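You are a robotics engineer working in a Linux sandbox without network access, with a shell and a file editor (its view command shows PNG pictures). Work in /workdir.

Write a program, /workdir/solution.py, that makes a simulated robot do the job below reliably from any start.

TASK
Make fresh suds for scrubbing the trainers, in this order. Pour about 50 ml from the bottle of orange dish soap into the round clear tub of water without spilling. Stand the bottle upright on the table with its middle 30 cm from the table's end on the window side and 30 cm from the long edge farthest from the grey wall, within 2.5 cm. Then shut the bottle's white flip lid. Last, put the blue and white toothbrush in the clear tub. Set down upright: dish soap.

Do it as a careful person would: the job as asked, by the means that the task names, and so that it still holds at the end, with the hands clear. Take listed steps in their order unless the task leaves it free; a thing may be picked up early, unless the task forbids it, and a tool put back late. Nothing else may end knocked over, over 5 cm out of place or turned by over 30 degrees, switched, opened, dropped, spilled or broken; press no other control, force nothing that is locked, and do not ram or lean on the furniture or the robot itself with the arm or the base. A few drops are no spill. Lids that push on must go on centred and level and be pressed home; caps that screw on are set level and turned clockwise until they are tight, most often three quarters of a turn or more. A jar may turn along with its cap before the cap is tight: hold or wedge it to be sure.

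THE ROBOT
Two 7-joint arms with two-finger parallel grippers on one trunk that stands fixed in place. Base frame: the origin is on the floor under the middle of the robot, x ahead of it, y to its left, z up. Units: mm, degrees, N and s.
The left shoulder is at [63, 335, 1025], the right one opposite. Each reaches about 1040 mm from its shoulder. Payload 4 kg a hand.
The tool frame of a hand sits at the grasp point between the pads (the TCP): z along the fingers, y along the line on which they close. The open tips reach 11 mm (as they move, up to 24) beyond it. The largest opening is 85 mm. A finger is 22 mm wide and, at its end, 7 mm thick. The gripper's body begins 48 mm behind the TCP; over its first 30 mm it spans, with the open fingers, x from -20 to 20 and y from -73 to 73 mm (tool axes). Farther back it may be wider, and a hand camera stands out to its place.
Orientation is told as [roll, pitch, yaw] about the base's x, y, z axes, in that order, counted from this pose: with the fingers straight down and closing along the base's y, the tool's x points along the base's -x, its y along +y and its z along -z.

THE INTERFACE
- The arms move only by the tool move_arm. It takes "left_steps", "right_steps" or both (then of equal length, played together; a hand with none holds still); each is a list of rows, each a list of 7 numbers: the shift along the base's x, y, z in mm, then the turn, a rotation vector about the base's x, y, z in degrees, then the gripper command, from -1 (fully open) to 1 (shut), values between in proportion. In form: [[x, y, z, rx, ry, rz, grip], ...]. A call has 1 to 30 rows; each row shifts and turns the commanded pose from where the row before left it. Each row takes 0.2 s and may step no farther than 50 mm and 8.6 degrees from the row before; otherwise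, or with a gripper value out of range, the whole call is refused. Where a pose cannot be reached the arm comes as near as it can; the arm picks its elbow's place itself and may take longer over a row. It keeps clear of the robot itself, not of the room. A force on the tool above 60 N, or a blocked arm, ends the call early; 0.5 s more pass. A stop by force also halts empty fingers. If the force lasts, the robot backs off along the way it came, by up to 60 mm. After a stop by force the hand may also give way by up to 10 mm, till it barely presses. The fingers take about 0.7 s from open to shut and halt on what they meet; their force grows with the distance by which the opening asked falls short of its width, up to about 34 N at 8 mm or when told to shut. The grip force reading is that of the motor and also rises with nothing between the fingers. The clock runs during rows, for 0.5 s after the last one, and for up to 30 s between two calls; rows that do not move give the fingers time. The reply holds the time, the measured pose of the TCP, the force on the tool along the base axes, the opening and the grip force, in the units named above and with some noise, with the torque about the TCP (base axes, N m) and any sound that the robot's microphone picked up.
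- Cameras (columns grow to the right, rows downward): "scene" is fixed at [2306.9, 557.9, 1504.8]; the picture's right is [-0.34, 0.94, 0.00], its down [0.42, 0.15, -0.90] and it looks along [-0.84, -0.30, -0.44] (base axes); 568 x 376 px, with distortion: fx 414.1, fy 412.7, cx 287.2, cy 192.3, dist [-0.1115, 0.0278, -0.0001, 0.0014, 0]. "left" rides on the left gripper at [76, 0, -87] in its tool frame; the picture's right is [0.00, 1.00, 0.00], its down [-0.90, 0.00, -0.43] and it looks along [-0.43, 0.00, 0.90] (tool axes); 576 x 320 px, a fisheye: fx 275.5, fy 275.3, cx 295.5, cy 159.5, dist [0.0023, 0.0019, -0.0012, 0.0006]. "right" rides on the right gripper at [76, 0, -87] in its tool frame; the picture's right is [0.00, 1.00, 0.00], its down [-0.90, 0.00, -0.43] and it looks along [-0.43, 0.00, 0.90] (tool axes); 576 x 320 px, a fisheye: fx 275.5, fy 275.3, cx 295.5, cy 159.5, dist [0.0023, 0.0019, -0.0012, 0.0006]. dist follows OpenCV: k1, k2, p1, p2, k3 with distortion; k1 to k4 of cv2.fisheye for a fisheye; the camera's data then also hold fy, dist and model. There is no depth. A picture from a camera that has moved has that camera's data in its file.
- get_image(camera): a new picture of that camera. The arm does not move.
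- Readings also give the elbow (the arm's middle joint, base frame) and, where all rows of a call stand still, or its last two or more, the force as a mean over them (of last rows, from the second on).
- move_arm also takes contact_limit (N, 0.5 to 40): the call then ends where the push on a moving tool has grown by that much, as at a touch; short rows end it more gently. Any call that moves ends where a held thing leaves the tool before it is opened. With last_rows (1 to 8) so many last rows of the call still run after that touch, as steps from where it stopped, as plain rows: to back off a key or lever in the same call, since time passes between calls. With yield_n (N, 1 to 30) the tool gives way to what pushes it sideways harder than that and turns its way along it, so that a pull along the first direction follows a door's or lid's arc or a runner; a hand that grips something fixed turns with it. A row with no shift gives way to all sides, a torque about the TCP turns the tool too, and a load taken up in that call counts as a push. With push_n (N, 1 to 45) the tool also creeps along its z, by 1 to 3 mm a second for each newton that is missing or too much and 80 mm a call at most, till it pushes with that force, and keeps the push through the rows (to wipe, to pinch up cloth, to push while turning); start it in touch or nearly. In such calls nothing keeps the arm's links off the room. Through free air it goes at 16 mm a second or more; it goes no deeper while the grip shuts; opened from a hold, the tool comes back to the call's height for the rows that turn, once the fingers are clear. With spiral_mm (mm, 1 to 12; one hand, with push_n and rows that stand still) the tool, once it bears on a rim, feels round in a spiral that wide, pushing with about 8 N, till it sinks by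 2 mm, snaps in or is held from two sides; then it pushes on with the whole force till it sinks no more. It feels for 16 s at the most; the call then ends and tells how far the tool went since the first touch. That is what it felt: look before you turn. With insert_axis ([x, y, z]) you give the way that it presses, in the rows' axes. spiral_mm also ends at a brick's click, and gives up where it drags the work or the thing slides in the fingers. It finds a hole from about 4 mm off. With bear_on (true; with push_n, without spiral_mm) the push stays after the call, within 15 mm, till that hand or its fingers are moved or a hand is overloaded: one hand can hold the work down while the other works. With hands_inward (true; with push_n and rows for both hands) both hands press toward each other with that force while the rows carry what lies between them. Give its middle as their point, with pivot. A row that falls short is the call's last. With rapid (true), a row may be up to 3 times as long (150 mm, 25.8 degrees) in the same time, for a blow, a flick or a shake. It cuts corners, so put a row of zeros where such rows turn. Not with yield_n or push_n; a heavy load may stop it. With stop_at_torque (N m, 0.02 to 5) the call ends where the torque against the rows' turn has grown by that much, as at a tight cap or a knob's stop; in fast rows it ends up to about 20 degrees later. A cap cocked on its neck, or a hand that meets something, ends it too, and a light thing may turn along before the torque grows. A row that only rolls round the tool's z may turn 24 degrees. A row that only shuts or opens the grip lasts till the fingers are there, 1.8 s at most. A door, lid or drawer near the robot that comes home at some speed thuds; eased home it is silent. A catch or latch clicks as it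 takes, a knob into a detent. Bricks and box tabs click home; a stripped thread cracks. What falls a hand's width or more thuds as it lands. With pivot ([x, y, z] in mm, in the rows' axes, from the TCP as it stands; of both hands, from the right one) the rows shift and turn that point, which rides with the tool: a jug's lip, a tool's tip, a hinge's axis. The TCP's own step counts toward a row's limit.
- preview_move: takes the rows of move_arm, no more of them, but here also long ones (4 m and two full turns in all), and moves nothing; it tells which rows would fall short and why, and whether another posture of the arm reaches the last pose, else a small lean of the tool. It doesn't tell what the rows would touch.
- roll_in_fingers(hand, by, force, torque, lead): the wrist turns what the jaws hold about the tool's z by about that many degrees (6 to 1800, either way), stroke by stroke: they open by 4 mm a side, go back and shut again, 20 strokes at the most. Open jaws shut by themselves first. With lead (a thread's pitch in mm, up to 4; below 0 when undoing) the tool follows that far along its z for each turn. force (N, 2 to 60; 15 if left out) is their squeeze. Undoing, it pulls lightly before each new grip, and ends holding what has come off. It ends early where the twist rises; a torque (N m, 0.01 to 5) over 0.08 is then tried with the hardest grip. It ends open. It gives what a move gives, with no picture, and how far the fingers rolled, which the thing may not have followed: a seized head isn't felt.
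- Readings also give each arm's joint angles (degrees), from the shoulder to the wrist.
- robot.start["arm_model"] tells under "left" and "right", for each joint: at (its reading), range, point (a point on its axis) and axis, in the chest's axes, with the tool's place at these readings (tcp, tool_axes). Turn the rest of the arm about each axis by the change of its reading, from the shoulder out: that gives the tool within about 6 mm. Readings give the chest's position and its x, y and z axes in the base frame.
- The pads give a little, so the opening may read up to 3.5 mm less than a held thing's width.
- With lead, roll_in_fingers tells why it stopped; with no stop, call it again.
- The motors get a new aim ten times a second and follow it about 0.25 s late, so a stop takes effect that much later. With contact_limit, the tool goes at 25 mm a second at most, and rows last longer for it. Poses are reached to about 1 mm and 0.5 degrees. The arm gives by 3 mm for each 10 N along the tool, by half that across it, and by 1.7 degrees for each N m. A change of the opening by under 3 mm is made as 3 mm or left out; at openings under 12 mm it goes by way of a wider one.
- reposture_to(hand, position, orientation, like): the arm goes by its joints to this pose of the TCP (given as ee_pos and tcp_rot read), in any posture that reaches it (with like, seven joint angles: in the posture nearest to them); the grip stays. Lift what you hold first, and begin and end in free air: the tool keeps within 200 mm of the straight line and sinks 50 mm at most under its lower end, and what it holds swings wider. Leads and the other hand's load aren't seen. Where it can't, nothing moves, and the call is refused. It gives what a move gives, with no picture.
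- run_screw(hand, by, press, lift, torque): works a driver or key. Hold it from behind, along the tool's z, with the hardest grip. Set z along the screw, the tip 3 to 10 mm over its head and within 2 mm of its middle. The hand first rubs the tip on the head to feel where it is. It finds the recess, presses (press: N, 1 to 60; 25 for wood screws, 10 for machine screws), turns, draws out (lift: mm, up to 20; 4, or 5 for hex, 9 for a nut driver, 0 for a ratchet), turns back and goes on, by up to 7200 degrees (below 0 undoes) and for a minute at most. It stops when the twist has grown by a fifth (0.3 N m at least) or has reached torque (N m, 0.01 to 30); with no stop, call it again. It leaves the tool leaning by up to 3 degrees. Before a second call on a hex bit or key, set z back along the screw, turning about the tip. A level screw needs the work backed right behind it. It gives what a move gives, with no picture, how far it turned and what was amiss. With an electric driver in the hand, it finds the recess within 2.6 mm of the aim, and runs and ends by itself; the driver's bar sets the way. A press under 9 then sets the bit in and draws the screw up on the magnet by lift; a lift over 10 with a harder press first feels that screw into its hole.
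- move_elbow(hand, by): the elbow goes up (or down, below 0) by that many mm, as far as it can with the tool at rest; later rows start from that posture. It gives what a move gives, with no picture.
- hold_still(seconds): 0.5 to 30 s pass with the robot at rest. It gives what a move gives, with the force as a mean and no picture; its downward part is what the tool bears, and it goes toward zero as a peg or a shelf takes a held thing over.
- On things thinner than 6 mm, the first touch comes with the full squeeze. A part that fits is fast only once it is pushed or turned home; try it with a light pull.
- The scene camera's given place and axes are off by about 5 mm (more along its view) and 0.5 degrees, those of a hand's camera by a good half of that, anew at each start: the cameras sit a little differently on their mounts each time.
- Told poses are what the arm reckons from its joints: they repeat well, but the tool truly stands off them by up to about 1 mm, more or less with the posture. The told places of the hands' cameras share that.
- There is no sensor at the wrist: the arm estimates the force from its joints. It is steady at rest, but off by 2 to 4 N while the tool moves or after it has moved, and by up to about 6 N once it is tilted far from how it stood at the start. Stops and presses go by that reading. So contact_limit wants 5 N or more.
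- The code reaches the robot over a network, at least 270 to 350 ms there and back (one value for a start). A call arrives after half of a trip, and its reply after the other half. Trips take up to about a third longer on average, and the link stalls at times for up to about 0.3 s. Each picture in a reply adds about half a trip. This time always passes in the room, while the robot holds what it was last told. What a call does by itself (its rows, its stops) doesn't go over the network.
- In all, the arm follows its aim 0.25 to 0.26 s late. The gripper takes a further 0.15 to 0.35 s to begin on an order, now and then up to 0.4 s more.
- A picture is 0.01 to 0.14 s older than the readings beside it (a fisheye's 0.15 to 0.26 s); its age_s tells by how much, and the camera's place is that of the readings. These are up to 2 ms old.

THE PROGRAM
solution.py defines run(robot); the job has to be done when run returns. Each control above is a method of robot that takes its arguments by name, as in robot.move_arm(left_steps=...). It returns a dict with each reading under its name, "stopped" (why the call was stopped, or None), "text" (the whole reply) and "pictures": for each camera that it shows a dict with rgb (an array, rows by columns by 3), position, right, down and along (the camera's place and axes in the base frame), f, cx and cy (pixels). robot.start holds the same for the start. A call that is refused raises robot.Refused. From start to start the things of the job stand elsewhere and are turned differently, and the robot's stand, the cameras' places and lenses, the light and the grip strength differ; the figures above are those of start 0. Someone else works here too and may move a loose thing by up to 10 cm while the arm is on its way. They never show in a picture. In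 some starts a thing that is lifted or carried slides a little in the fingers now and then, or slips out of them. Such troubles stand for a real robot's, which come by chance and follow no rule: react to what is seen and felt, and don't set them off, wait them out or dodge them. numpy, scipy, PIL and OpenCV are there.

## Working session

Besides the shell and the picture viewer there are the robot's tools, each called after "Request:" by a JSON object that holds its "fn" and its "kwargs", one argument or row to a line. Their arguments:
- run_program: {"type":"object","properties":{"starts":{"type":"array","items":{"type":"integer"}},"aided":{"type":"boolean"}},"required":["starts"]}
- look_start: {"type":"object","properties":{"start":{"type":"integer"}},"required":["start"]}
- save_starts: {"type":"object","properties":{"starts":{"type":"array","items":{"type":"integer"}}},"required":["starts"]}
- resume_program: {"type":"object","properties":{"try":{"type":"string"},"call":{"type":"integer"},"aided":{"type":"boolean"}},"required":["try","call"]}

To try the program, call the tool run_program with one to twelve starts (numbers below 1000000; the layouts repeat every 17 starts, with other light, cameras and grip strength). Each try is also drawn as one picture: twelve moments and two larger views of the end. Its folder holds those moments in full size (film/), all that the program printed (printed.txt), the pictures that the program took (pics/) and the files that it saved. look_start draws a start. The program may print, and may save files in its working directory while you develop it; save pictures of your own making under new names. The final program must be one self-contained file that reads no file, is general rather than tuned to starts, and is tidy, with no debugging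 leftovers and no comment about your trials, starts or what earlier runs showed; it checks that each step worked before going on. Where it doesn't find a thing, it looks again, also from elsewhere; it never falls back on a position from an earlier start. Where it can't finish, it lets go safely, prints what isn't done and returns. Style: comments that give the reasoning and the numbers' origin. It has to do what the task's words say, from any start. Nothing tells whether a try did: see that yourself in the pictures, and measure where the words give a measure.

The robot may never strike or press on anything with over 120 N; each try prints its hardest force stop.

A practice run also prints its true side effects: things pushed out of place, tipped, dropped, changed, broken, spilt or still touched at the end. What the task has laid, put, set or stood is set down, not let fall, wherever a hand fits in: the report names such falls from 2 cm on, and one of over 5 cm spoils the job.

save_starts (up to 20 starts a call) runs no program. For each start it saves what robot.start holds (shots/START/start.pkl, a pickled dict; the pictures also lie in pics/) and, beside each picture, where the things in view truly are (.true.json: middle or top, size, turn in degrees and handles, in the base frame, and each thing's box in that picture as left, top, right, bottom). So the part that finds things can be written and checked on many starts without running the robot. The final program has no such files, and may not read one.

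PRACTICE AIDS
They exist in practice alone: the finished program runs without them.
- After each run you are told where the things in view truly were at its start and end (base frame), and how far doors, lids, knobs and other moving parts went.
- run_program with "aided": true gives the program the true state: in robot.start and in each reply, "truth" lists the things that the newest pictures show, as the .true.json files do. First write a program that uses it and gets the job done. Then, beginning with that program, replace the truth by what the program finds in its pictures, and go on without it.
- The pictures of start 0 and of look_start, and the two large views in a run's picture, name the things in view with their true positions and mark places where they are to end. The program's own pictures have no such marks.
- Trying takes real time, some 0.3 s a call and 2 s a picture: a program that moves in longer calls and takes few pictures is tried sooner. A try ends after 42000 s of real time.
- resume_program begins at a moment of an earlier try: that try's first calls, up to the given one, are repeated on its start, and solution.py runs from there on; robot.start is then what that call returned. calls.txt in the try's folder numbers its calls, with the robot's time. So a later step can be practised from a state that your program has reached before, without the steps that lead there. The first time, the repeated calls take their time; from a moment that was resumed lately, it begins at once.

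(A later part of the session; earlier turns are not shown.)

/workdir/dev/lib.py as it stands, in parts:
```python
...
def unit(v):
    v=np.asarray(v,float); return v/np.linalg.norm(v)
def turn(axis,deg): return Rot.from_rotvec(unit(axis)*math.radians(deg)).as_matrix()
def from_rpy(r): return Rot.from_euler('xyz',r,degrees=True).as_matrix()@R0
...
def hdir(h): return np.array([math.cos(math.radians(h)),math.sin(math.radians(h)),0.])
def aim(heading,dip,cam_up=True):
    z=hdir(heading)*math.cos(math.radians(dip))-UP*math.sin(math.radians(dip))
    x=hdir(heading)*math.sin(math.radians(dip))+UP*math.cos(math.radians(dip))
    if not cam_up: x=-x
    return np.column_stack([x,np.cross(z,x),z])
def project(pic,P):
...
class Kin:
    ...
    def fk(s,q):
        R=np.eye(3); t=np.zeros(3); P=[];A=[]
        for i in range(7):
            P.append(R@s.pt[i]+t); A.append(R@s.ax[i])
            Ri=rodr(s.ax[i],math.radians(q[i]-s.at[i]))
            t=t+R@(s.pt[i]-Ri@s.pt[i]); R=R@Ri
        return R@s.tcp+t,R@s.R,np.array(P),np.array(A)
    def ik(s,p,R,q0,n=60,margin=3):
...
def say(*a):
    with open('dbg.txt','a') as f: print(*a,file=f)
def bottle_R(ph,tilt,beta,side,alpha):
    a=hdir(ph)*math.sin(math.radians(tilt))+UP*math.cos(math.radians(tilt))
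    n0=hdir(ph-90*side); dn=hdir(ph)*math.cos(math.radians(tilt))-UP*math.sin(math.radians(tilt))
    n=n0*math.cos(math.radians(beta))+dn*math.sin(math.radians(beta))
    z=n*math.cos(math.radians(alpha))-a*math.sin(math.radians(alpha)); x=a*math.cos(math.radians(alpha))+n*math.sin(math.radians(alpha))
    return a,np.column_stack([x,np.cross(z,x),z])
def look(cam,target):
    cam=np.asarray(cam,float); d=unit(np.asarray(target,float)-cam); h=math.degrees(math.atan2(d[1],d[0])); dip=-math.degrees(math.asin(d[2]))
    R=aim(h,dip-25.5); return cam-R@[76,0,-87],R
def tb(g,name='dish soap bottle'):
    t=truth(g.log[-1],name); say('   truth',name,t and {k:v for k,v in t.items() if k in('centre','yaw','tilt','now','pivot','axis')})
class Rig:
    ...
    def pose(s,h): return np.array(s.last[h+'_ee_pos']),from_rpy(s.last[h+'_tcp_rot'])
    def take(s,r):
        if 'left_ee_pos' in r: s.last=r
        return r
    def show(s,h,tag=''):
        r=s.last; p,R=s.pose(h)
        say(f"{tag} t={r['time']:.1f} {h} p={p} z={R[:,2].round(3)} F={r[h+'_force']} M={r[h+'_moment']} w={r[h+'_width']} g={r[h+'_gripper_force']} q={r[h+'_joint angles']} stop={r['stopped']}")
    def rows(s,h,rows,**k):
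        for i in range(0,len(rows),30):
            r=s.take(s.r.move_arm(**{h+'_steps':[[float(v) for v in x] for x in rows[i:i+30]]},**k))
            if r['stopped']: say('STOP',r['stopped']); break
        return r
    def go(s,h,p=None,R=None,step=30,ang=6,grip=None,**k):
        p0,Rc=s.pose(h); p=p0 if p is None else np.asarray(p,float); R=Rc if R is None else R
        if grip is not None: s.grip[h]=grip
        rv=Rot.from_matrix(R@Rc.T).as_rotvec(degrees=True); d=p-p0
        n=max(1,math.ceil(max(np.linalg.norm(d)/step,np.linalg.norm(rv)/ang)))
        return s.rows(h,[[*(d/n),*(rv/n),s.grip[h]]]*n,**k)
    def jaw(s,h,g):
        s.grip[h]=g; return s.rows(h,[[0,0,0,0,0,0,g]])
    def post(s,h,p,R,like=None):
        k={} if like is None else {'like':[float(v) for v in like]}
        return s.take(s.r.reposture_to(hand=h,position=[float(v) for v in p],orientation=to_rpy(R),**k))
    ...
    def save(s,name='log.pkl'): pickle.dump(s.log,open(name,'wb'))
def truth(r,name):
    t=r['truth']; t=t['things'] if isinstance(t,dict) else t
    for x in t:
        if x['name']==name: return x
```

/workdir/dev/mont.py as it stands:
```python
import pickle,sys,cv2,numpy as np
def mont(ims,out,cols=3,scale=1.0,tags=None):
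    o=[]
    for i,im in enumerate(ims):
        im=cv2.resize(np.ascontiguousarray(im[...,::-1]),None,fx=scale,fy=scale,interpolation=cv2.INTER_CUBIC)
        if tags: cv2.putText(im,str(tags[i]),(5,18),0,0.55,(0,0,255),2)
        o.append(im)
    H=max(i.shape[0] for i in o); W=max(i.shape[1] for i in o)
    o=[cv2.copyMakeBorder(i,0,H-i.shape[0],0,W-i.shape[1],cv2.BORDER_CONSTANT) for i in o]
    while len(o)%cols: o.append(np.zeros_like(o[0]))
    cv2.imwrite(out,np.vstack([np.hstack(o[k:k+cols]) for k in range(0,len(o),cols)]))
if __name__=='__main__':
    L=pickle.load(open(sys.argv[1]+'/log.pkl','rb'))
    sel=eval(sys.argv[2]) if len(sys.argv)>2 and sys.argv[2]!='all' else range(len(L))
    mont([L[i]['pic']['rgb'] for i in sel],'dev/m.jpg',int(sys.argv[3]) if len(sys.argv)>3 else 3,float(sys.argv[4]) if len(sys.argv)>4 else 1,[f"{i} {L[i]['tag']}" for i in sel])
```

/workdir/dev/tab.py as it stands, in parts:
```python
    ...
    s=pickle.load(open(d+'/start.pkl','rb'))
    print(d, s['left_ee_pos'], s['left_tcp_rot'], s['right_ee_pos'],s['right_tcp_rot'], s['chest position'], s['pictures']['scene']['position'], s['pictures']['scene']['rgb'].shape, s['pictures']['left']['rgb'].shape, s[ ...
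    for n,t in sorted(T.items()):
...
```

View /workdir/dev/m.jpg

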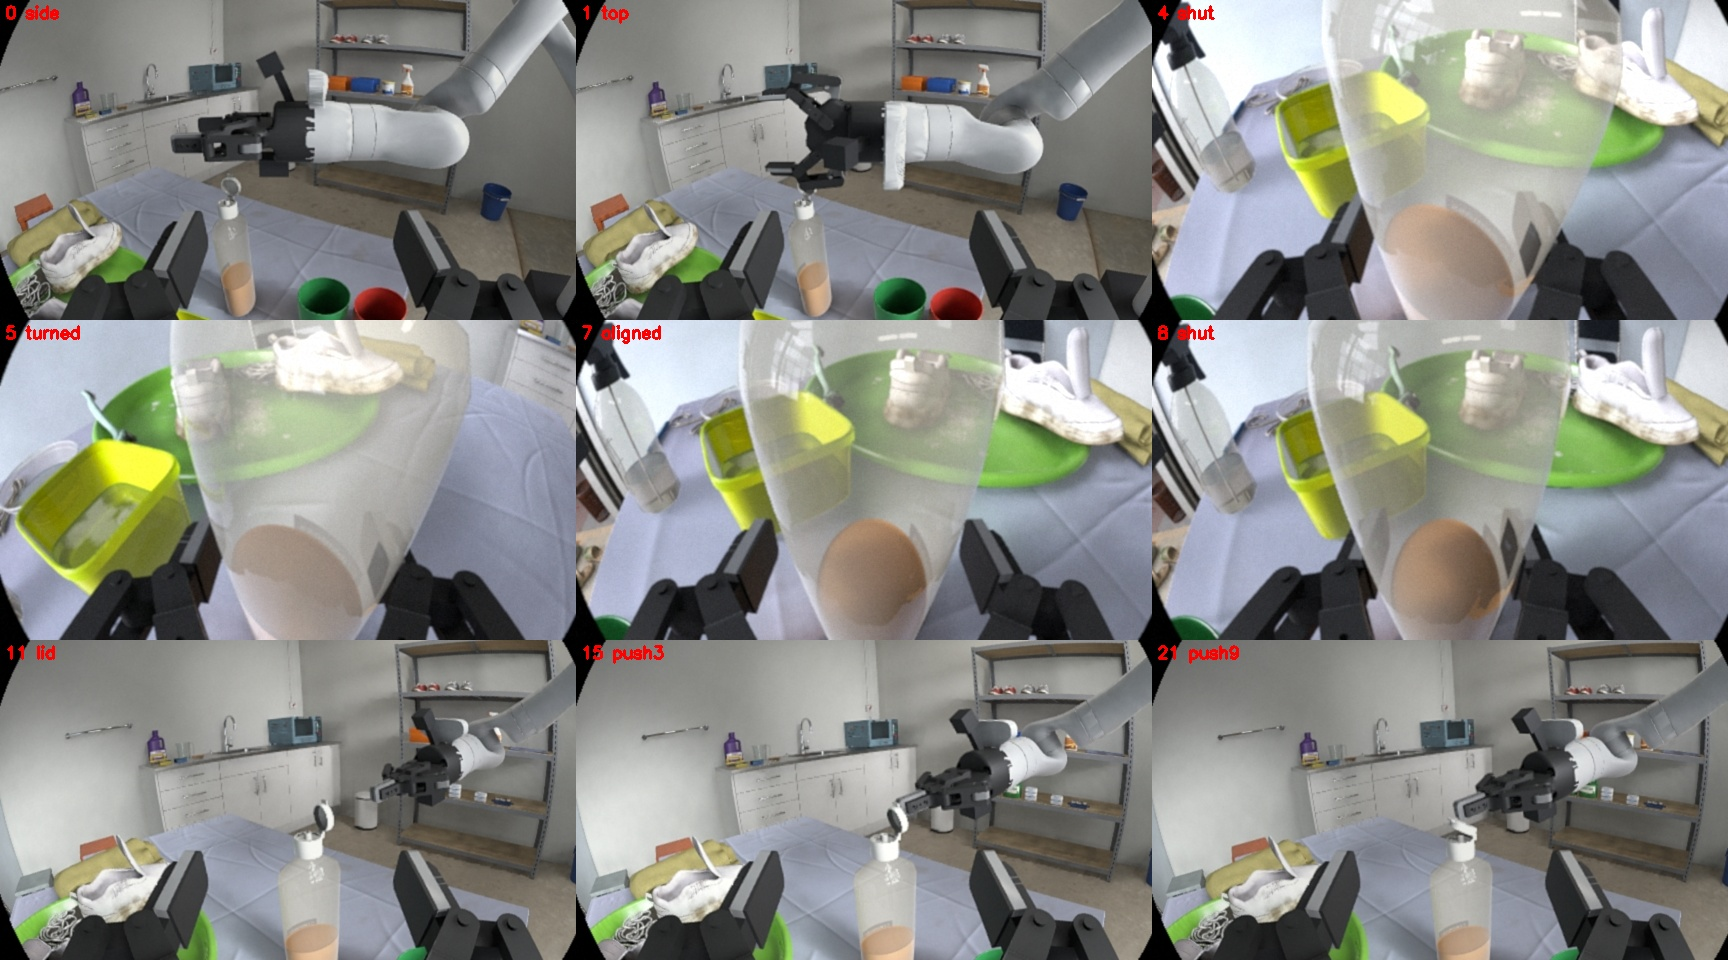

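```bash
cd /workdir
cat > dev/r3.py <<'E'
import sys; sys.path.insert(0,'dev')
from lib import *
from mont import mont
L=pickle.load(open('runs/005_start1/log.pkl','rb'))
ims=[]
for i,ax in [(0,0),(1,1)]:
    pic=L[i]['pic']; s=L[i]['state']; p=np.array(s['right_ee_pos']); R=from_rpy(s['right_tcp_rot'])
    k=3
    u,v=np.meshgrid(np.arange(30,-400,-1/k),np.arange(120,-90,-1/k))
    e=R[:,ax]*np.sign(R[2,ax])
    P=p+u[...,None]*R[:,2]+v[...,None]*e
    uv=project(pic,P).astype(np.float32)
    im=cv2.remap(pic['rgb'],uv[...,0],uv[...,1],cv2.INTER_CUBIC)
    for z in range(-400,30,50):
        x=int((30-z)*k); cv2.line(im,(x,0),(x,630),(255,0,0),1); cv2.putText(im,str(z),(x+2,15),0,0.5,(255,0,0),1)
    for z in range(-50,101,50):
        y=int((120-z)*k); cv2.line(im,(0,y),(1290,y),(255,0,0),1); cv2.putText(im,str(z),(2,y-2),0,0.5,(255,0,0),1)
    ims.append(im)
mont(ims,'dev/m.jpg',1,0.8)
E
python3 dev/r3.py
```

```text
(no output)
```

View /workdir/dev/m.jpg

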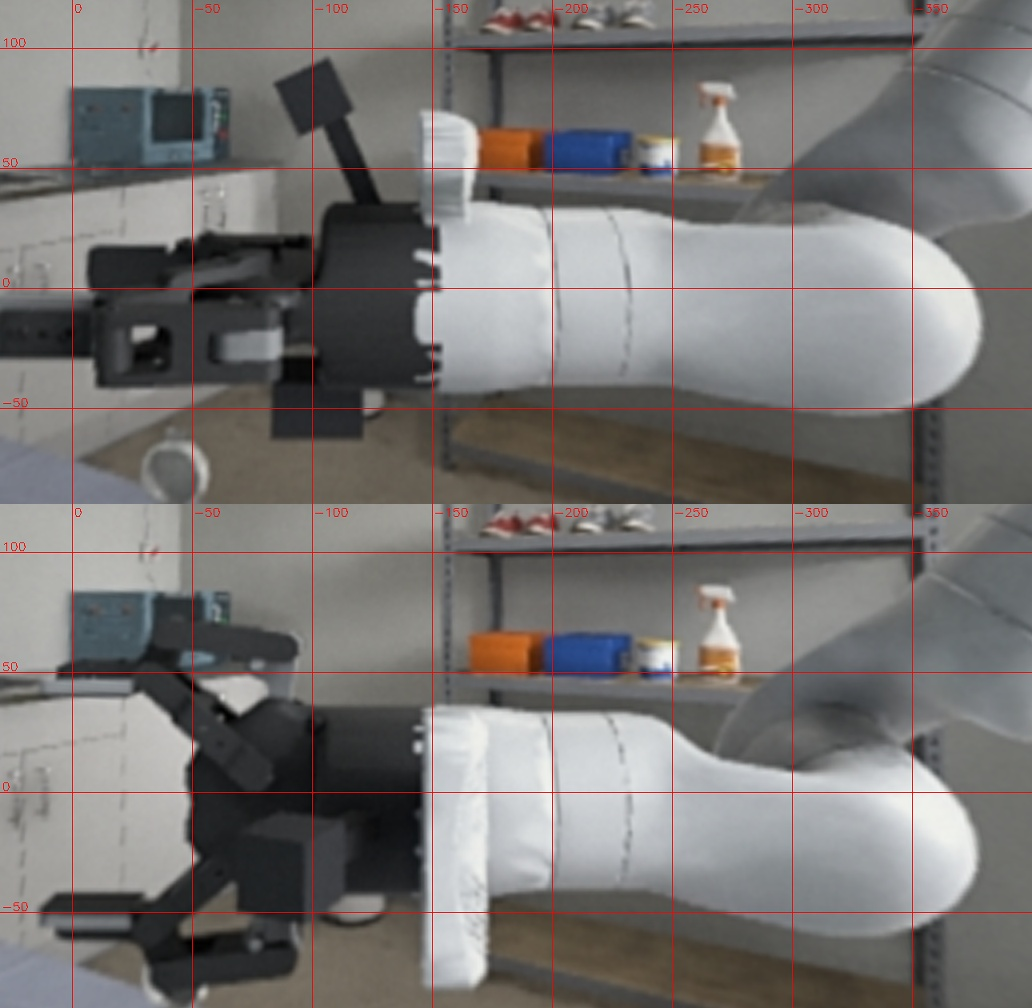

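```bash
cd /workdir
cat > dev/s2.py <<'E'
import sys; sys.path.insert(0,'dev')
from lib import *
st=pickle.load(open('shots/0/start.pkl','rb')); K=Kin(st,'right')
HAND=np.array([(0,0,z,39) for z in(-115,-145,-175,-205,-235)]+[(0,0,-275,52),(0,0,-310,55)]+[(0,y,-70,27) for y in(-45,0,45)]+[(0,y,-30,20) for y in(-42,42)]+[(0,y,0,15) for y in(-32,32)]+[(81,0,-101,21),(-45,0,-102,24)]+[(56,y,-158,19) for y in(-32,0,32)],float)
def spheres(q,a,G):
    p,R,P,A=K.fk(q); S=[np.c_[p+HAND[:,:3]@R.T,HAND[:,3]]]
    t=np.linspace(0,1,8)[:,None]; S.append(np.c_[P[3]+(P[5]-P[3])*t,np.full(8,48)])
    n=unit(R[:,2]-a*(a@R[:,2]))
    for z in(-15,15):
        h=np.linspace(20,195,8)[:,None]; S.append(np.c_[p+a*(h-G)+n*z,np.full(8,28)])
    S.append([[*(p+a*(240-G)),18],[*(p+a*(270-G)-n*24),20]])
    return np.vstack(S)
def dist_cyl(S,c,r,top):
    dr=np.hypot(S[:,0]-c[0],S[:,1]-c[1])-r; dz=S[:,2]-top
    return (np.where((dr>0)&(dz>0),np.hypot(dr,dz),np.maximum(dr,dz))-S[:,3]).min()
def clear(S,off):
    o=np.array(off); d={}
    d['spr']=min(dist_cyl(S,o+[577,100],34,880),dist_cyl(S,o+[583,72],14,953),dist_cyl(S,o+[576,108],18,953),dist_cyl(S,o+[569,145],14,953))
    d['yel']=dist_cyl(S,o+[751,69],80,808); d['tub']=dist_cyl(S,o+[703,249],70,777); d['tray']=dist_cyl(S,o+[1050,211],255,765); d['shoe']=min(dist_cyl(S,o+[1010,250],130,831),dist_cyl(S,o+[846,319],130,812))
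    return d
if __name__=='__main__':
  seeds=[[0,60,0,50,20,-40,0],[30,60,0,60,0,-30,0]]
  for G,al in[(135,15),(145,10),(160,0)]:
   for zs in(870,910):
    for off in [(100,50),(50,100),(0,0)]:
      res=[]
      for side in(1,-1):
        for ph in (range(90,181,5) if side==1 else range(-110,-20,5)):
          for beta in (0,10,20):
            a,R=bottle_R(ph,100,beta,side,al); p=np.array([703+off[0],249+off[1],zs])-hdir(ph)*10-a*(254-G)
            w=p-R[:,2]*309.5; D=np.linalg.norm(w-[60,-330,1025])
            if D>720 or D<600: continue
            for s in seeds:
                q,ok=K.ik(p,R,s,n=30)
                if ok: break
            if not ok: continue
            d=clear(spheres(q,a,G),off)
            res.append((round(min(d.values())),side,ph,beta,round(D),[round(v) for v in d.values()],q.round().astype(int).tolist()))
      res.sort(key=lambda r:-r[0])
      for sd in(1,-1):
        for r in [r for r in res if r[1]==sd][:1]: print(G,al,zs,off,r)
E
python3 dev/s2.py
```

```text
135 15 870 (100, 50) (0, 1, 145, 10, 714, [0, 20, 73, 70, 38], [36, 86, 24, 28, 19, -21, 61])
135 15 870 (100, 50) (39, -1, -65, 20, 720, [39, 98, 70, 134, 42], [43, 86, -33, 23, -62, -12, -13])
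135 15 870 (50, 100) (15, 1, 150, 10, 714, [15, 20, 73, 69, 35], [40, 86, 22, 29, 21, -21, 61])
135 15 870 (50, 100) (27, -1, -60, 10, 710, [27, 94, 73, 133, 46], [44, 91, -50, 29, -8, -23, -45])
135 15 870 (0, 0) (34, 1, 160, 20, 653, [38, 34, 70, 75, 34], [37, 72, 24, 56, 45, -38, 49])
135 15 870 (0, 0) (44, -1, -70, 0, 643, [50, 96, 66, 132, 44], [39, 88, -46, 57, -3, -61, -51])
135 15 910 (100, 50) (15, 1, 145, 20, 717, [15, 72, 110, 117, 75], [27, 82, -31, 25, 83, 5, 53])
135 15 910 (100, 50) (40, -1, -65, 10, 712, [40, 122, 109, 164, 81], [41, 87, -46, 28, -18, -22, -40])
135 15 910 (50, 100) (24, 1, 150, 20, 716, [24, 73, 110, 116, 75], [36, 79, 0, 27, 94, -5, 13])
135 15 910 (50, 100) (28, -1, -60, 10, 706, [28, 120, 109, 163, 83], [44, 86, -48, 32, -15, -23, -41])
135 15 910 (0, 0) (68, 1, 165, 20, 671, [68, 74, 110, 115, 70], [36, 71, 26, 50, 57, -40, 37])
135 15 910 (0, 0) (78, -1, -90, 10, 712, [96, 129, 109, 151, 78], [53, 86, -40, 28, -44, -55, -29])
145 10 870 (100, 50) (13, 1, 145, 10, 715, [13, 20, 73, 70, 36], [34, 86, 23, 28, 33, -24, 49])
145 10 870 (100, 50) (36, -1, -65, 10, 717, [36, 96, 73, 134, 44], [44, 90, -43, 25, -24, -26, -38])
145 10 870 (50, 100) (20, 1, 150, 10, 715, [28, 20, 73, 68, 32], [38, 86, 22, 28, 35, -25, 48])
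145 10 870 (50, 100) (26, -1, -60, 20, 715, [26, 96, 70, 135, 44], [48, 85, -34, 26, -61, -18, -13])
145 10 870 (0, 0) (33, 1, 155, 20, 640, [34, 33, 70, 74, 33], [38, 70, 24, 60, 45, -38, 49])
145 10 870 (0, 0) (44, -1, -70, 0, 648, [51, 96, 64, 132, 44], [41, 87, -45, 56, -10, -64, -49])
145 10 910 (100, 50) (26, 1, 145, 20, 718, [26, 71, 110, 117, 75], [35, 80, 20, 26, 86, -15, 2])
145 10 910 (100, 50) (39, -1, -65, 10, 713, [39, 122, 107, 164, 82], [43, 86, -41, 28, -30, -26, -34])
145 10 910 (50, 100) (37, 1, 150, 20, 717, [37, 72, 110, 115, 74], [38, 79, 19, 26, 86, -16, 4])
145 10 910 (50, 100) (27, -1, -60, 10, 707, [27, 120, 107, 163, 83], [46, 85, -43, 31, -26, -27, -36])
145 10 910 (0, 0) (69, 1, 165, 20, 679, [81, 73, 110, 114, 69], [34, 72, 27, 46, 63, -45, 30])
145 10 910 (0, 0) (78, -1, -85, 10, 698, [87, 128, 107, 154, 78], [51, 83, -40, 36, -43, -58, -31])
160 0 870 (100, 50) (11, 1, 140, 20, 714, [11, 30, 70, 79, 35], [34, 81, 24, 28, 75, -22, 8])
160 0 870 (100, 50) (33, -1, -60, 0, 718, [33, 93, 61, 131, 48], [46, 95, -44, 24, -13, -39, -45])
160 0 870 (50, 100) (23, 1, 145, 20, 714, [23, 30, 70, 77, 35], [38, 81, 23, 29, 76, -23, 9])
160 0 870 (50, 100) (18, -1, -55, 0, 712, [18, 91, 61, 129, 51], [49, 94, -45, 28, -11, -41, -46])
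160 0 870 (0, 0) (31, 1, 150, 20, 639, [35, 31, 70, 76, 32], [36, 69, 24, 61, 54, -42, 41])
160 0 870 (0, 0) (46, -1, -65, 0, 643, [47, 94, 61, 132, 46], [43, 86, -44, 57, -16, -68, -47])
160 0 910 (100, 50) (22, 1, 140, 10, 705, [22, 60, 102, 111, 73], [34, 80, 23, 34, 47, -29, 36])
160 0 910 (100, 50) (34, -1, -60, 10, 707, [34, 120, 102, 163, 83], [44, 84, -39, 31, -39, -32, -29])
160 0 910 (50, 100) (35, 1, 145, 20, 713, [35, 70, 109, 117, 73], [38, 78, 24, 29, 82, -24, 2])
160 0 910 (50, 100) (34, -1, -60, 10, 719, [34, 120, 102, 163, 83], [52, 86, -38, 23, -46, -34, -22])
160 0 910 (0, 0) (70, 1, 160, 20, 681, [74, 73, 109, 113, 70], [33, 72, 27, 45, 69, -51, 24])
160 0 910 (0, 0) (76, -1, -80, 10, 700, [76, 126, 102, 158, 78], [53, 83, -39, 35, -49, -62, -27])
```

```bash
cd /workdir
cat > dev/e4.py <<'E'
def weigh(g,robot,tag,s=1.0):
    r=g.take(robot.hold_still(seconds=s)); say('   W',tag,r['time'],r['right_mean force'],r['right_moment'],r['right_joint angles'])
def roll(g,deg,n=1,wait=0):
    z=g.pose('right')[1][:,2]
    return g.rows('right',[[0,0,0,*(z*deg/n),1.]]*n+[[0,0,0,0,0,0,1.]]*wait)
def run(robot):
    g=Rig(robot)
    try:
        b=np.array(truth(robot.start,'dish soap bottle')['centre']); b[2]=720
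        tub=np.array(truth(robot.start,'clear water tub')['centre']); tub[2]=720
        G=145; al=10
        R=aim(108,al); T=b+[0,0,G]-R[:,2]*2
        r=g.post('right',T-R[:,2]*130+[0,0,150],R,like=[-30,50,0,80,110,-90,-50]); g.show('right')
        g.go('right',T-R[:,2]*130+[0,0,20],R); g.show('right'); g.pic('right','pre')
        g.go('right',T,R,step=15); g.show('right')
        g.jaw('right',1.); g.show('right'); g.pic('right','shut'); tb(g)
        g.go('right',T+[0,0,30],R,step=10); g.go('right',T+[0,0,260],R); g.show('right')
        ph=145; zs=210
        a,Rp=bottle_R(ph,100,15,1,al); Tp=tub+[0,0,zs]-hdir(ph)*5-a*(254-G)
        z=Rp[:,2]
        a0,Ru=bottle_R(ph,0,0,1,al); Tu=np.array([Tp[0],Tp[1],1070])
        g.go('right',[Tu[0],Tu[1],1125],Ru); g.go('right',Tu,Ru); g.show('right')
        c=Tu-[0,0,60]
        views=[look(c+hdir(130)*260+[0,0,110],c),look(c+hdir(115)*230+[0,0,10],c)]
        g.post('left',*views[0],like=[-30,50,-30,100,100,-50,0]); g.show('left'); g.pic('left','v0'); tb(g)
        g.go('left',*views[1]); g.show('left'); g.pic('left','v1'); g.pic('right','up')
        vp=look(tub+[-130,230,300],tub+[0,0,150]); g.go('left',*vp); g.show('left')
        g.go('right',Tp+[0,0,60],turn(z,50)@Rp); g.go('right',Tp,turn(z,30)@Rp); g.show('right'); g.pic('left','ready'); tb(g)
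        weigh(g,robot,'70')
        for k in range(2):
            roll(g,-10); weigh(g,robot,'80'); roll(g,10); weigh(g,robot,'70')
        for k in range(3):
            roll(g,-30,2); weigh(g,robot,'100',0.5)
            if k==0: g.pic('left','pour'); tb(g)
            weigh(g,robot,'100',0.5); roll(g,30,2); weigh(g,robot,'70')
            if k==0: weigh(g,robot,'70')
        g.go('right',Tp+[0,0,60],turn(z,50)@Rp); g.go('right',Tu,Ru); g.show('right')
        g.go('left',*views[1]); g.pic('left','v1'); g.pic('right','up'); tb(g)
        g.go('left',*views[0]); g.pic('left','v0')
        for k in range(3):
            weigh(g,robot,'up',8); g.pic('left','v0')
        g.go('left',*views[1]); g.pic('left','v1'); g.pic('right','up')
    finally:
        g.save()
E
cat dev/lib.py dev/e4.py > solution.py
```

```text
(no output)
```

Request:
{"fn": "run_program", "kwargs": {
  "starts": [12],
  "aided": true
}}

```text
start 12: the program ran to its end; ended at 128 s after 61 calls; force stops 0; side effects: dish soap is still touched; picture: runs/006_start12/film.png
truly, at the start (base frame, mm): dish soap bottle middle [610.0, -117.0, 843.0], turned -72.0 degrees; clear water tub middle [703.0, 149.0, 748.0], turned 180.0 degrees; shoe washing table top [997.0, -115.0, 720.0], turned 180.0 degrees; dish soap flip lid middle [617.0, -138.0, 987.0], turned to 88.0 degrees (shut 0.0, open 150.0); blue toothbrush middle [567.0, 343.0, 728.0], turned 13.0 degrees; water sprayer trigger middle [569.0, 48.0, 908.0], turned to -0.0 degrees (shut 0.0, open 24.0); clear water sprayer middle [576.0, 8.0, 837.0], turned -80.0 degrees
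truly, at the end (base frame, mm): dish soap bottle middle [796.0, 86.0, 1049.0], turned -125.0 degrees; clear water tub middle [703.0, 149.0, 748.0], turned 180.0 degrees; shoe washing table top [997.0, -115.0, 720.0], turned 180.0 degrees; dish soap flip lid middle [784.0, 68.0, 1193.0], turned to 88.1 degrees (shut 0.0, open 150.0); blue toothbrush middle [567.0, 343.0, 728.0], turned 13.0 degrees; water sprayer trigger middle [569.0, 48.0, 908.0], turned to -0.0 degrees (shut 0.0, open 24.0); long shoe brush middle [846.0, 219.0, 762.0], turned -94.0 degrees; clear water sprayer middle [576.0, 8.0, 837.0], turned -80.0 degrees; beige shoelace middle [604.0, 239.0, 723.0]; beige shoelace middle [598.0, 244.0, 722.0]; yellow soap tub middle [751.0, -31.0, 764.0], turned -163.0 degrees; white right trainer middle [1010.0, 150.0, 778.0], turned 50.0 degrees; white right trainer tongue middle [1083.0, 236.0, 782.0], turned to 150.0 degrees (shut 0.0, open 150.0); green wash tray middle [1050.0, 111.0, 743.0], turned 180.0 degrees; white left trainer tongue middle [1170.0, -46.0, 869.0], turned to 45.8 degrees (shut 0.0, open 150.0)
truly, parts that move: dish soap flip lid turns from 0 (shut) to 150 (open) degrees: 88 at the start, 88 to 88.1 on the way, 88.1 at the end; water sprayer trigger turns from 0 (shut) to 24 (open) degrees: -0 at the start, -0 to -0 on the way, -0 at the end; white right trainer tongue turns from 0 (shut) to 150 (open) degrees: 150 at the start, 150 to 150 on the way, 150 at the end; white left trainer tongue turns from 0 (shut) to 150 (open) degrees: 45.8 at the start, 45.8 to 45.8 on the way, 45.8 at the end
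```

```bash
cd /workdir; cut -c1-200 runs/006_start12/dbg.txt | sed -e "s/stop=None//" -e "s/dish soap//" -e "s/M=\[[^]]*\]//"; python3 dev/mont.py runs/006_start12 "[1,2,3,6,7,8,9,10,12,13,14,4]" 3
```

```text
 t=14.5 right p=[ 650.5 -241.1 1038. ] z=[-0.299  0.938 -0.174] F=[7.5, -2.7, -1.5]  w=85.3 g=0.0 q=[-23.1, 76.3, -37.3, 26.1, 140.6, -113.1, -77.2] 
 t=16.3 right p=[ 649.6 -240.5  908.1] z=[-0.304  0.937 -0.172] F=[8.7, -4.6, -1.8]  w=85.3 g=0.0 q=[-22.4, 86.5, -33.9, 25.8, 144.1, -110.7, -66.5] 
 t=19.4 right p=[ 610.7 -118.4  864.9] z=[-0.308  0.936 -0.17 ] F=[7.9, -5.2, -2.5]  w=85.3 g=0.1 q=[-20.0, 82.3, -37.0, 52.1, 145.5, -87.9, -57.4] 
 t=21.5 right p=[ 610.5 -118.5  864.1] z=[-0.307  0.936 -0.172] F=[8.2, -5.4, -2.0]  w=54.0 g=29.3 q=[-19.9, 82.3, -36.8, 52.1, 145.4, -87.9, -57.4] 
   truth  bottle {'centre': [610.0, -117.0, 844.0], 'yaw': -72.0, 'tilt': 0}
 t=26.1 right p=[ 611.5 -118.  1124.5] z=[-0.308  0.935 -0.175] F=[7.1, -3.2, -6.9]  w=54.0 g=30.3 q=[-20.5, 61.3, -41.4, 48.5, 137.6, -96.4, -78.6] 
 t=30.2 right p=[ 795.4   85.3 1070.3] z=[ 0.567  0.806 -0.172] F=[8.2, -2.7, -4.2]  w=54.0 g=29.8 q=[-12.0, 71.0, -73.4, 72.1, 102.6, 1.0, -35.9] 
 t=39.6 left p=[ 686.3  214.9 1047.6] z=[ 0.641 -0.766  0.044] F=[-1.5, 1.6, 3.2]  w=85.3 g=0.0 q=[-39.7, 53.6, -36.7, 106.1, 77.2, -57.3, -15.9] 
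   truth  bottle {'centre': [796.0, 87.0, 1050.0], 'yaw': -125.0, 'tilt': 1}
 t=41.9 left p=[744.4 193.1 984.4] z=[ 0.385 -0.834  0.396] F=[-0.9, 1.2, 3.9]  w=85.3 g=0.1 q=[-29.7, 82.9, -36.6, 70.3, 96.0, -78.5, -29.0] 
 t=45.1 left p=[612.2 308.2 938.3] z=[ 0.5   -0.863 -0.07 ] F=[-1.7, 0.8, 3.8]  w=85.3 g=0.1 q=[-46.7, 60.5, -23.1, 100.9, 103.7, -69.5, -23.8] 
 t=49.3 right p=[795.  85. 949.] z=[ 0.725  0.654 -0.216] F=[5.9, -0.3, -3.6]  w=54.0 g=30.1 q=[-9.7, 84.9, -78.4, 81.9, 166.7, 28.4, -16.5] 
   truth  bottle {'centre': [810.0, 73.0, 942.0], 'yaw': -128.0, 'tilt': 72}
   W 70 51.6 [5.93, -0.56, -3.64] [0.08, 0.36, 0.59] [-9.7, 84.9, -78.4, 81.9, 166.7, 28.4, -16.5]
   W 80 54.6 [6.15, -0.72, -6.14] [0.15, 0.12, 0.8] [-9.4, 83.0, -75.3, 82.1, 169.9, 27.9, -12.5]
   W 70 57.5 [5.94, -0.31, -3.7] [-0.07, 0.29, 0.58] [-9.8, 85.2, -78.7, 82.1, 167.3, 28.6, -16.3]
   W 80 60.3 [6.22, -0.59, -4.91] [-0.09, 0.18, 0.44] [-9.4, 82.8, -75.2, 82.0, 169.5, 27.7, -12.2]
   W 70 63.3 [5.31, -0.79, -3.7] [-0.06, 0.41, 0.55] [-9.8, 85.2, -78.7, 82.1, 166.9, 28.7, -16.1]
   W 100 65.9 [4.12, 0.0, -3.55] [-0.31, -0.06, 0.29] [-8.1, 78.8, -68.8, 82.1, 175.0, 27.4, -3.9]
   truth  bottle {'centre': [812.0, 75.0, 952.0], 'yaw': -128.0, 'tilt': 101}
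   W 100 67.7 [4.14, 0.01, -2.9] [-0.32, -0.05, 0.29] [-8.1, 78.8, -68.8, 82.2, 175.0, 27.4, -3.9]
   W 70 70.9 [5.69, -0.43, -2.41] [-0.11, 0.13, 0.54] [-9.8, 86.3, -80.8, 82.1, 164.7, 29.6, -12.4]
   W 70 72.7 [5.68, -0.45, -2.43] [-0.1, 0.11, 0.53] [-9.8, 86.3, -80.8, 82.1, 164.7, 29.6, -12.4]
   W 100 75.2 [5.17, -1.34, -3.31] [0.1, -0.1, 0.62] [-8.5, 79.8, -70.7, 82.1, 172.8, 27.3, -0.3]
   W 100 76.5 [5.17, -1.36, -3.0] [0.1, -0.14, 0.59] [-8.5, 79.8, -70.7, 82.1, 172.8, 27.3, -0.3]
   W 70 79.7 [6.03, -2.36, -1.57] [-0.09, 0.14, 0.58] [-10.1, 88.1, -83.4, 82.0, 162.7, 29.9, -7.7]
   W 100 82.3 [5.92, -2.23, -3.28] [-0.06, -0.13, 0.78] [-9.0, 81.4, -73.2, 82.0, 170.4, 27.4, 4.5]
   W 100 83.6 [5.92, -2.24, -3.16] [-0.05, -0.13, 0.79] [-9.0, 81.3, -73.2, 82.0, 170.4, 27.4, 4.5]
   W 70 86.6 [4.78, -1.21, -1.91] [-0.13, 0.17, 0.6] [-10.1, 87.6, -83.1, 81.8, 161.7, 29.6, -7.3]
 t=91.1 right p=[ 795.6   84.3 1069.8] z=[ 0.563  0.807 -0.175] F=[8.2, -0.5, -3.2]  w=54.0 g=29.3 q=[-12.8, 82.7, -94.1, 71.7, 99.1, 16.8, -14.7] 
   truth  bottle {'centre': [796.0, 86.0, 1049.0], 'yaw': -125.0, 'tilt': 0}
   W up 105.4 [7.22, -0.9, -3.0] [-0.1, -0.18, 0.78] [-12.8, 82.6, -94.1, 71.6, 98.6, 17.1, -14.6]
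   W up 114.7 [7.17, -0.93, -3.03] [-0.08, -0.18, 0.77] [-12.8, 82.6, -94.1, 71.6, 98.6, 17.1, -14.6]
   W up 124.0 [7.19, -0.95, -3.04] [-0.08, -0.18, 0.78] [-12.8, 82.6, -94.1, 71.6, 98.6, 17.1, -14.6]
```

View /workdir/dev/m.jpg

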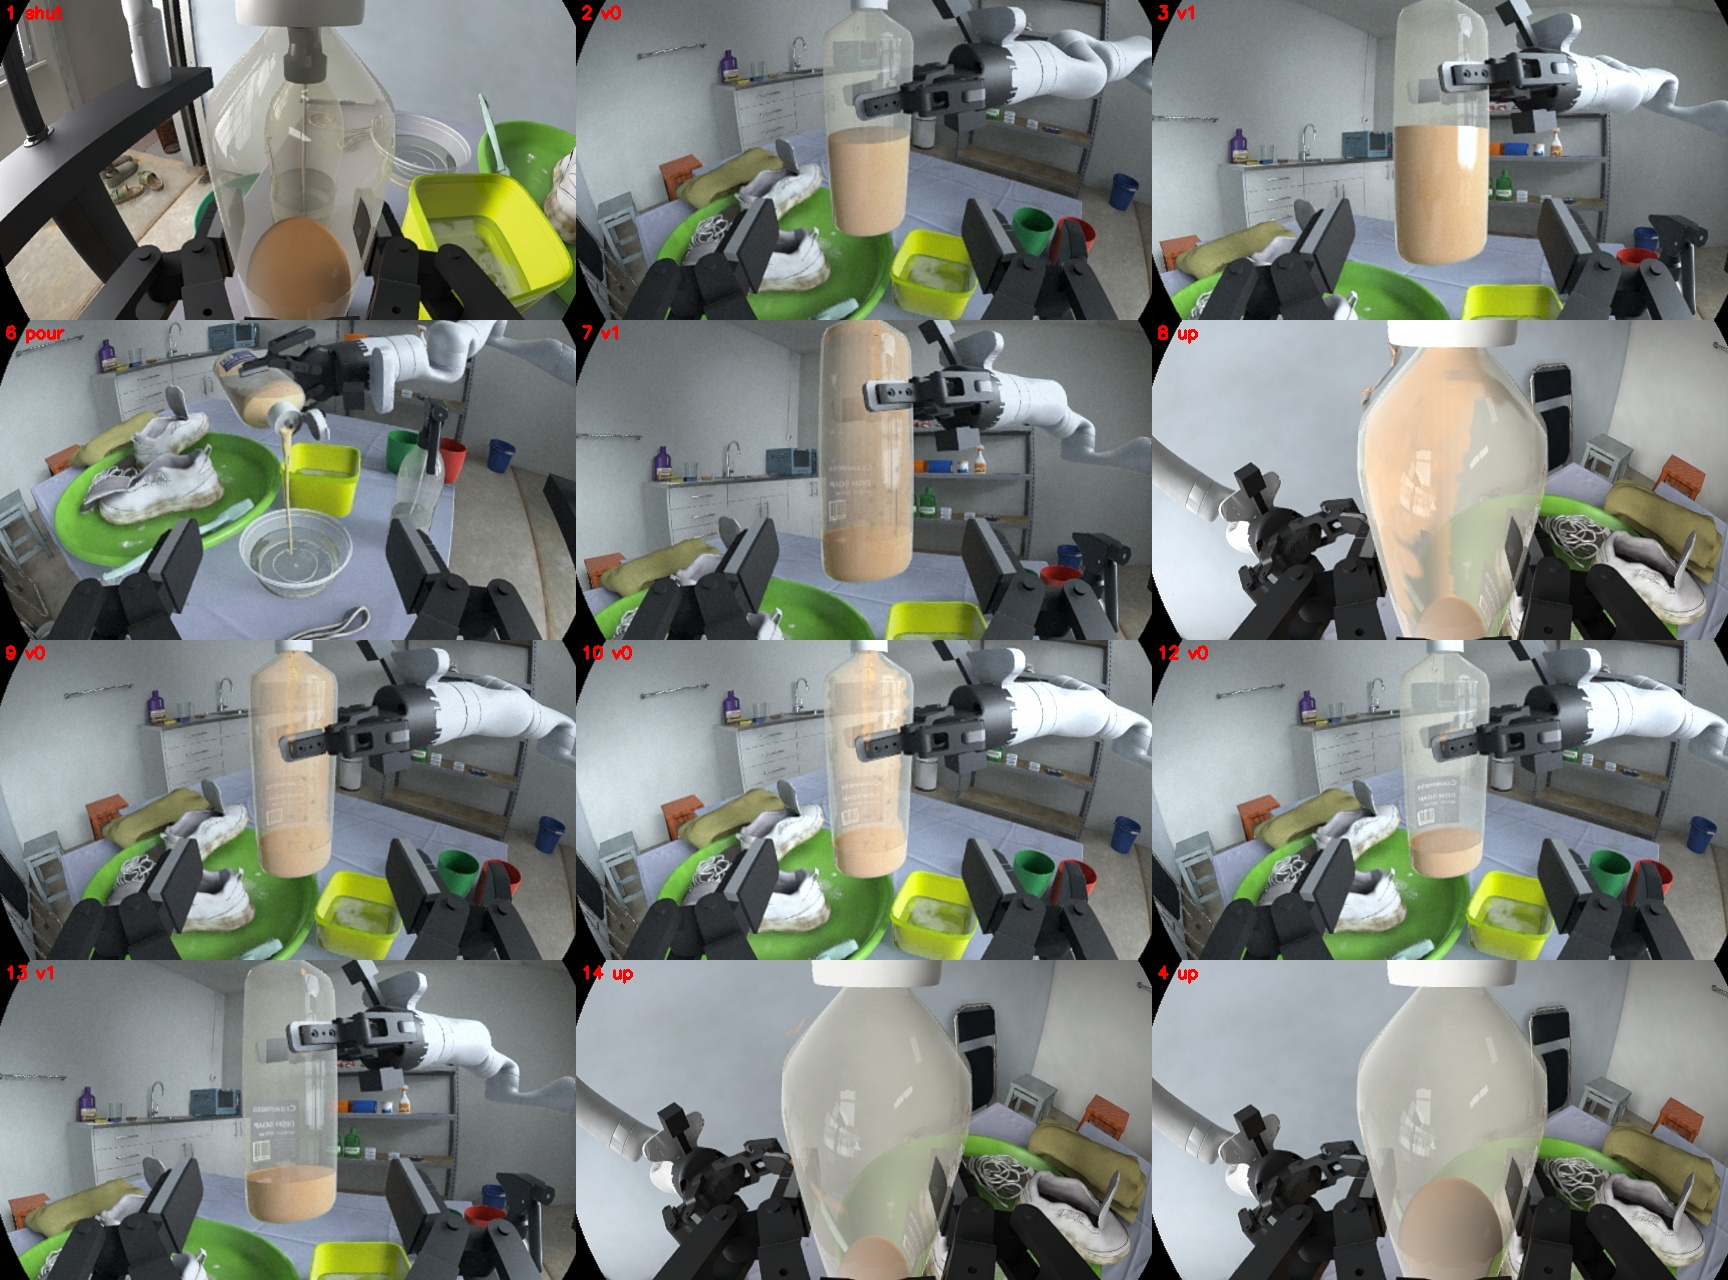

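```bash
cd /workdir
sed -n 18,26p runs/006_start12/calls.txt
cat > dev/e5.py <<'E'
def weigh(g,robot,tag,s=1.0):
    r=g.take(robot.hold_still(seconds=s)); say('W',tag,r['time'],r['right_mean force'][2],round(tilt_of(g),2)); return r['right_mean force'][2]
AL=10;G=145
def tilt_of(g):
    R=g.pose('right')[1]; a=R[:,0]*math.cos(math.radians(AL))-R[:,2]*math.sin(math.radians(AL)); return math.degrees(math.acos(a[2]))
def run(robot):
    g=Rig(robot)
    try:
        tub=np.array([703,149,720.]); ph=145; zs=210
        a,Rp=bottle_R(ph,100,15,1,AL); Tp=tub+[0,0,zs]-hdir(ph)*5-a*(254-G)
        a0,Ru=bottle_R(ph,0,0,1,AL); Tu=np.array([Tp[0],Tp[1],1070])
        c=Tu-[0,0,60]
        v0=look(c+hdir(145)*250+[0,0,90],c); vp=look(tub+[-130,230,300],tub+[0,0,150])
        Rt=lambda t: bottle_R(ph,t,15,1,AL)[1]
        def level():
            g.go('right',Tp+[0,0,60],Rt(50)); g.go('right',Tu,Ru); g.go('left',*v0); weigh(g,robot,'up',25); g.pic('left','level'); tb(g)
            g.go('left',*vp); g.go('right',Tp+[0,0,60],Rt(50)); g.go('right',Tp,Rt(75))
        level()
        for t in(89,94,99):
            g.go('right',Tp,Rt(t),ang=8); say('moved',g.last['time'],tilt_of(g))
            f=[]
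            for k in range(16):
                f.append(weigh(g,robot,t,0.5))
                if k>4 and f[-1]-f[-3]<0.015: break
            g.pic('left',f'end{t}'); tb(g); tb(g,'dish soap flip lid')
            g.go('right',Tp,Rt(75),ang=8); say('back',g.last['time'])
            level()
    finally:
        g.save()
E
cat dev/lib.py dev/e5.py > solution.py
```

```text
18 49.3 s move_arm
19 49.6 s get_image
20 51.6 s hold_still
21 52.8 s move_arm
22 54.6 s hold_still
23 55.6 s move_arm
24 57.5 s hold_still
25 58.5 s move_arm
26 60.3 s hold_still
```

Request:
{"fn": "resume_program", "kwargs": {
  "try": "006_start12",
  "call": 20,
  "aided": true
}}

```text
start 12: the program ran to its end; ended at 255 s after 63 calls; force stops 0; side effects: dish soap tipped; dish soap is still touched; picture: runs/007_start12/film.png
truly, at the start (base frame, mm): dish soap bottle middle [610.0, -117.0, 843.0], turned -72.0 degrees; clear water tub middle [703.0, 149.0, 748.0], turned 180.0 degrees; shoe washing table top [997.0, -115.0, 720.0], turned 180.0 degrees; dish soap flip lid middle [617.0, -138.0, 987.0], turned to 88.0 degrees (shut 0.0, open 150.0); blue toothbrush middle [567.0, 343.0, 728.0], turned 13.0 degrees; water sprayer trigger middle [569.0, 48.0, 908.0], turned to -0.0 degrees (shut 0.0, open 24.0); clear water sprayer middle [576.0, 8.0, 837.0], turned -80.0 degrees
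truly, at the end (base frame, mm): dish soap bottle middle [813.0, 74.0, 943.0], turned -121.0 degrees; clear water tub middle [703.0, 149.0, 748.0], turned 180.0 degrees; dish soap flip lid middle [688.0, 135.0, 986.0], turned to 88.2 degrees (shut 0.0, open 150.0); blue toothbrush middle [567.0, 343.0, 728.0], turned 13.0 degrees; long shoe brush middle [846.0, 219.0, 762.0], turned -94.0 degrees; beige shoelace middle [598.0, 244.0, 722.0]; beige shoelace middle [604.0, 239.0, 723.0]; yellow soap tub middle [751.0, -31.0, 764.0], turned -163.0 degrees; water sprayer trigger middle [569.0, 48.0, 908.0], turned to -0.0 degrees (shut 0.0, open 24.0); clear water sprayer middle [576.0, 8.0, 837.0], turned -80.0 degrees; white right trainer middle [1010.0, 150.0, 778.0], turned 50.0 degrees; green wash tray middle [1050.0, 111.0, 743.0], turned 180.0 degrees; white right trainer tongue middle [1083.0, 236.0, 782.0], turned to 150.0 degrees (shut 0.0, open 150.0); white left trainer tongue middle [1170.0, -46.0, 869.0], turned to 45.8 degrees (shut 0.0, open 150.0); green brush pot middle [632.0, -250.0, 763.0], turned 180.0 degrees; white left trainer middle [1175.0, -14.0, 805.0], turned -85.0 degrees
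truly, parts that move: dish soap flip lid turns from 0 (shut) to 150 (open) degrees: 88 at the start, 88 to 88.2 on the way, 88.2 at the end; water sprayer trigger turns from 0 (shut) to 24 (open) degrees: -0 at the start, -0 to -0 on the way, -0 at the end; white right trainer tongue turns from 0 (shut) to 150 (open) degrees: 150 at the start, 150 to 150 on the way, 150 at the end; white left trainer tongue turns from 0 (shut) to 150 (open) degrees: 45.8 at the start, 45.8 to 45.8 on the way, 45.8 at the end
```

```bash
cd /workdir; d=$(ls -d runs/* | tail -1); echo $d; cut -c1-150 $d/dbg.txt | sed -e "s/dish soap//" | awk '/^W/{printf "%s,%s,%s | ", $3,$4,$5; next}{print ""; printf "%s\n",$0}' | grep -v '^$'; python3 dev/mont.py $d all 3
```

```text
runs/007_start12
84.0,-4.03,0.24 | 
   truth  bottle {'centre': [796.0, 86.0, 1050.0], 'yaw': -125.0, 'tilt': 0}
moved 93.1 89.33066542176681
94.4,-3.57,89.33 | 95.8,-3.56,89.33 | 97.1,-3.54,89.33 | 98.4,-3.54,89.33 | 99.7,-3.52,89.33 | 101.0,-3.54,89.33 | 
   truth  bottle {'centre': [813.0, 74.0, 948.0], 'yaw': -125.0, 'tilt': 90}
   truth  flip lid {'centre': [682.0, 139.0, 955.0], 'axis': [0.15, 0.2, 0.97], 'pivot': [700.0, 131.0, 954.0], 'now': 88.1}
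back 102.9
136.3,-3.96,0.1 | 
   truth  bottle {'centre': [796.0, 86.0, 1050.0], 'yaw': -125.0, 'tilt': 0}
moved 145.8 94.19641795175146
147.1,-3.45,94.2 | 148.5,-3.17,94.2 | 149.8,-2.95,94.2 | 151.1,-2.8,94.2 | 152.4,-2.68,94.2 | 153.7,-2.58,94.2 | 155.1,-2.58,94.2 | 156.4,-2.59,94.2 | 
   truth  bottle {'centre': [813.0, 75.0, 951.0], 'yaw': -126.0, 'tilt': 94}
   truth  flip lid {'centre': [683.0, 139.0, 945.0], 'axis': [0.08, 0.25, 0.96], 'pivot': [700.0, 132.0, 946.0], 'now': 88.1}
back 158.3
191.7,-2.52,0.1 | 
   truth  bottle {'centre': [796.0, 86.0, 1048.0], 'yaw': -125.0, 'tilt': 0}
moved 201.1 99.43811814651484
202.4,-3.11,99.44 | 203.7,-2.73,99.44 | 205.0,-2.49,99.44 | 206.4,-2.31,99.44 | 207.7,-2.2,99.44 | 209.0,-2.14,99.44 | 210.3,-2.15,99.44 | 211.6,-2.14,99.44 | 
   truth  bottle {'centre': [812.0, 74.0, 952.0], 'yaw': -127.0, 'tilt': 100}
   truth  flip lid {'centre': [683.0, 138.0, 934.0], 'axis': [0.01, 0.3, 0.95], 'pivot': [700.0, 131.0, 936.0], 'now': 88.1}
back 213.8
247.1,-2.56,0.22 | 
   truth  bottle {'centre': [796.0, 86.0, 1048.0], 'yaw': -125.0, 'tilt': 0}
```

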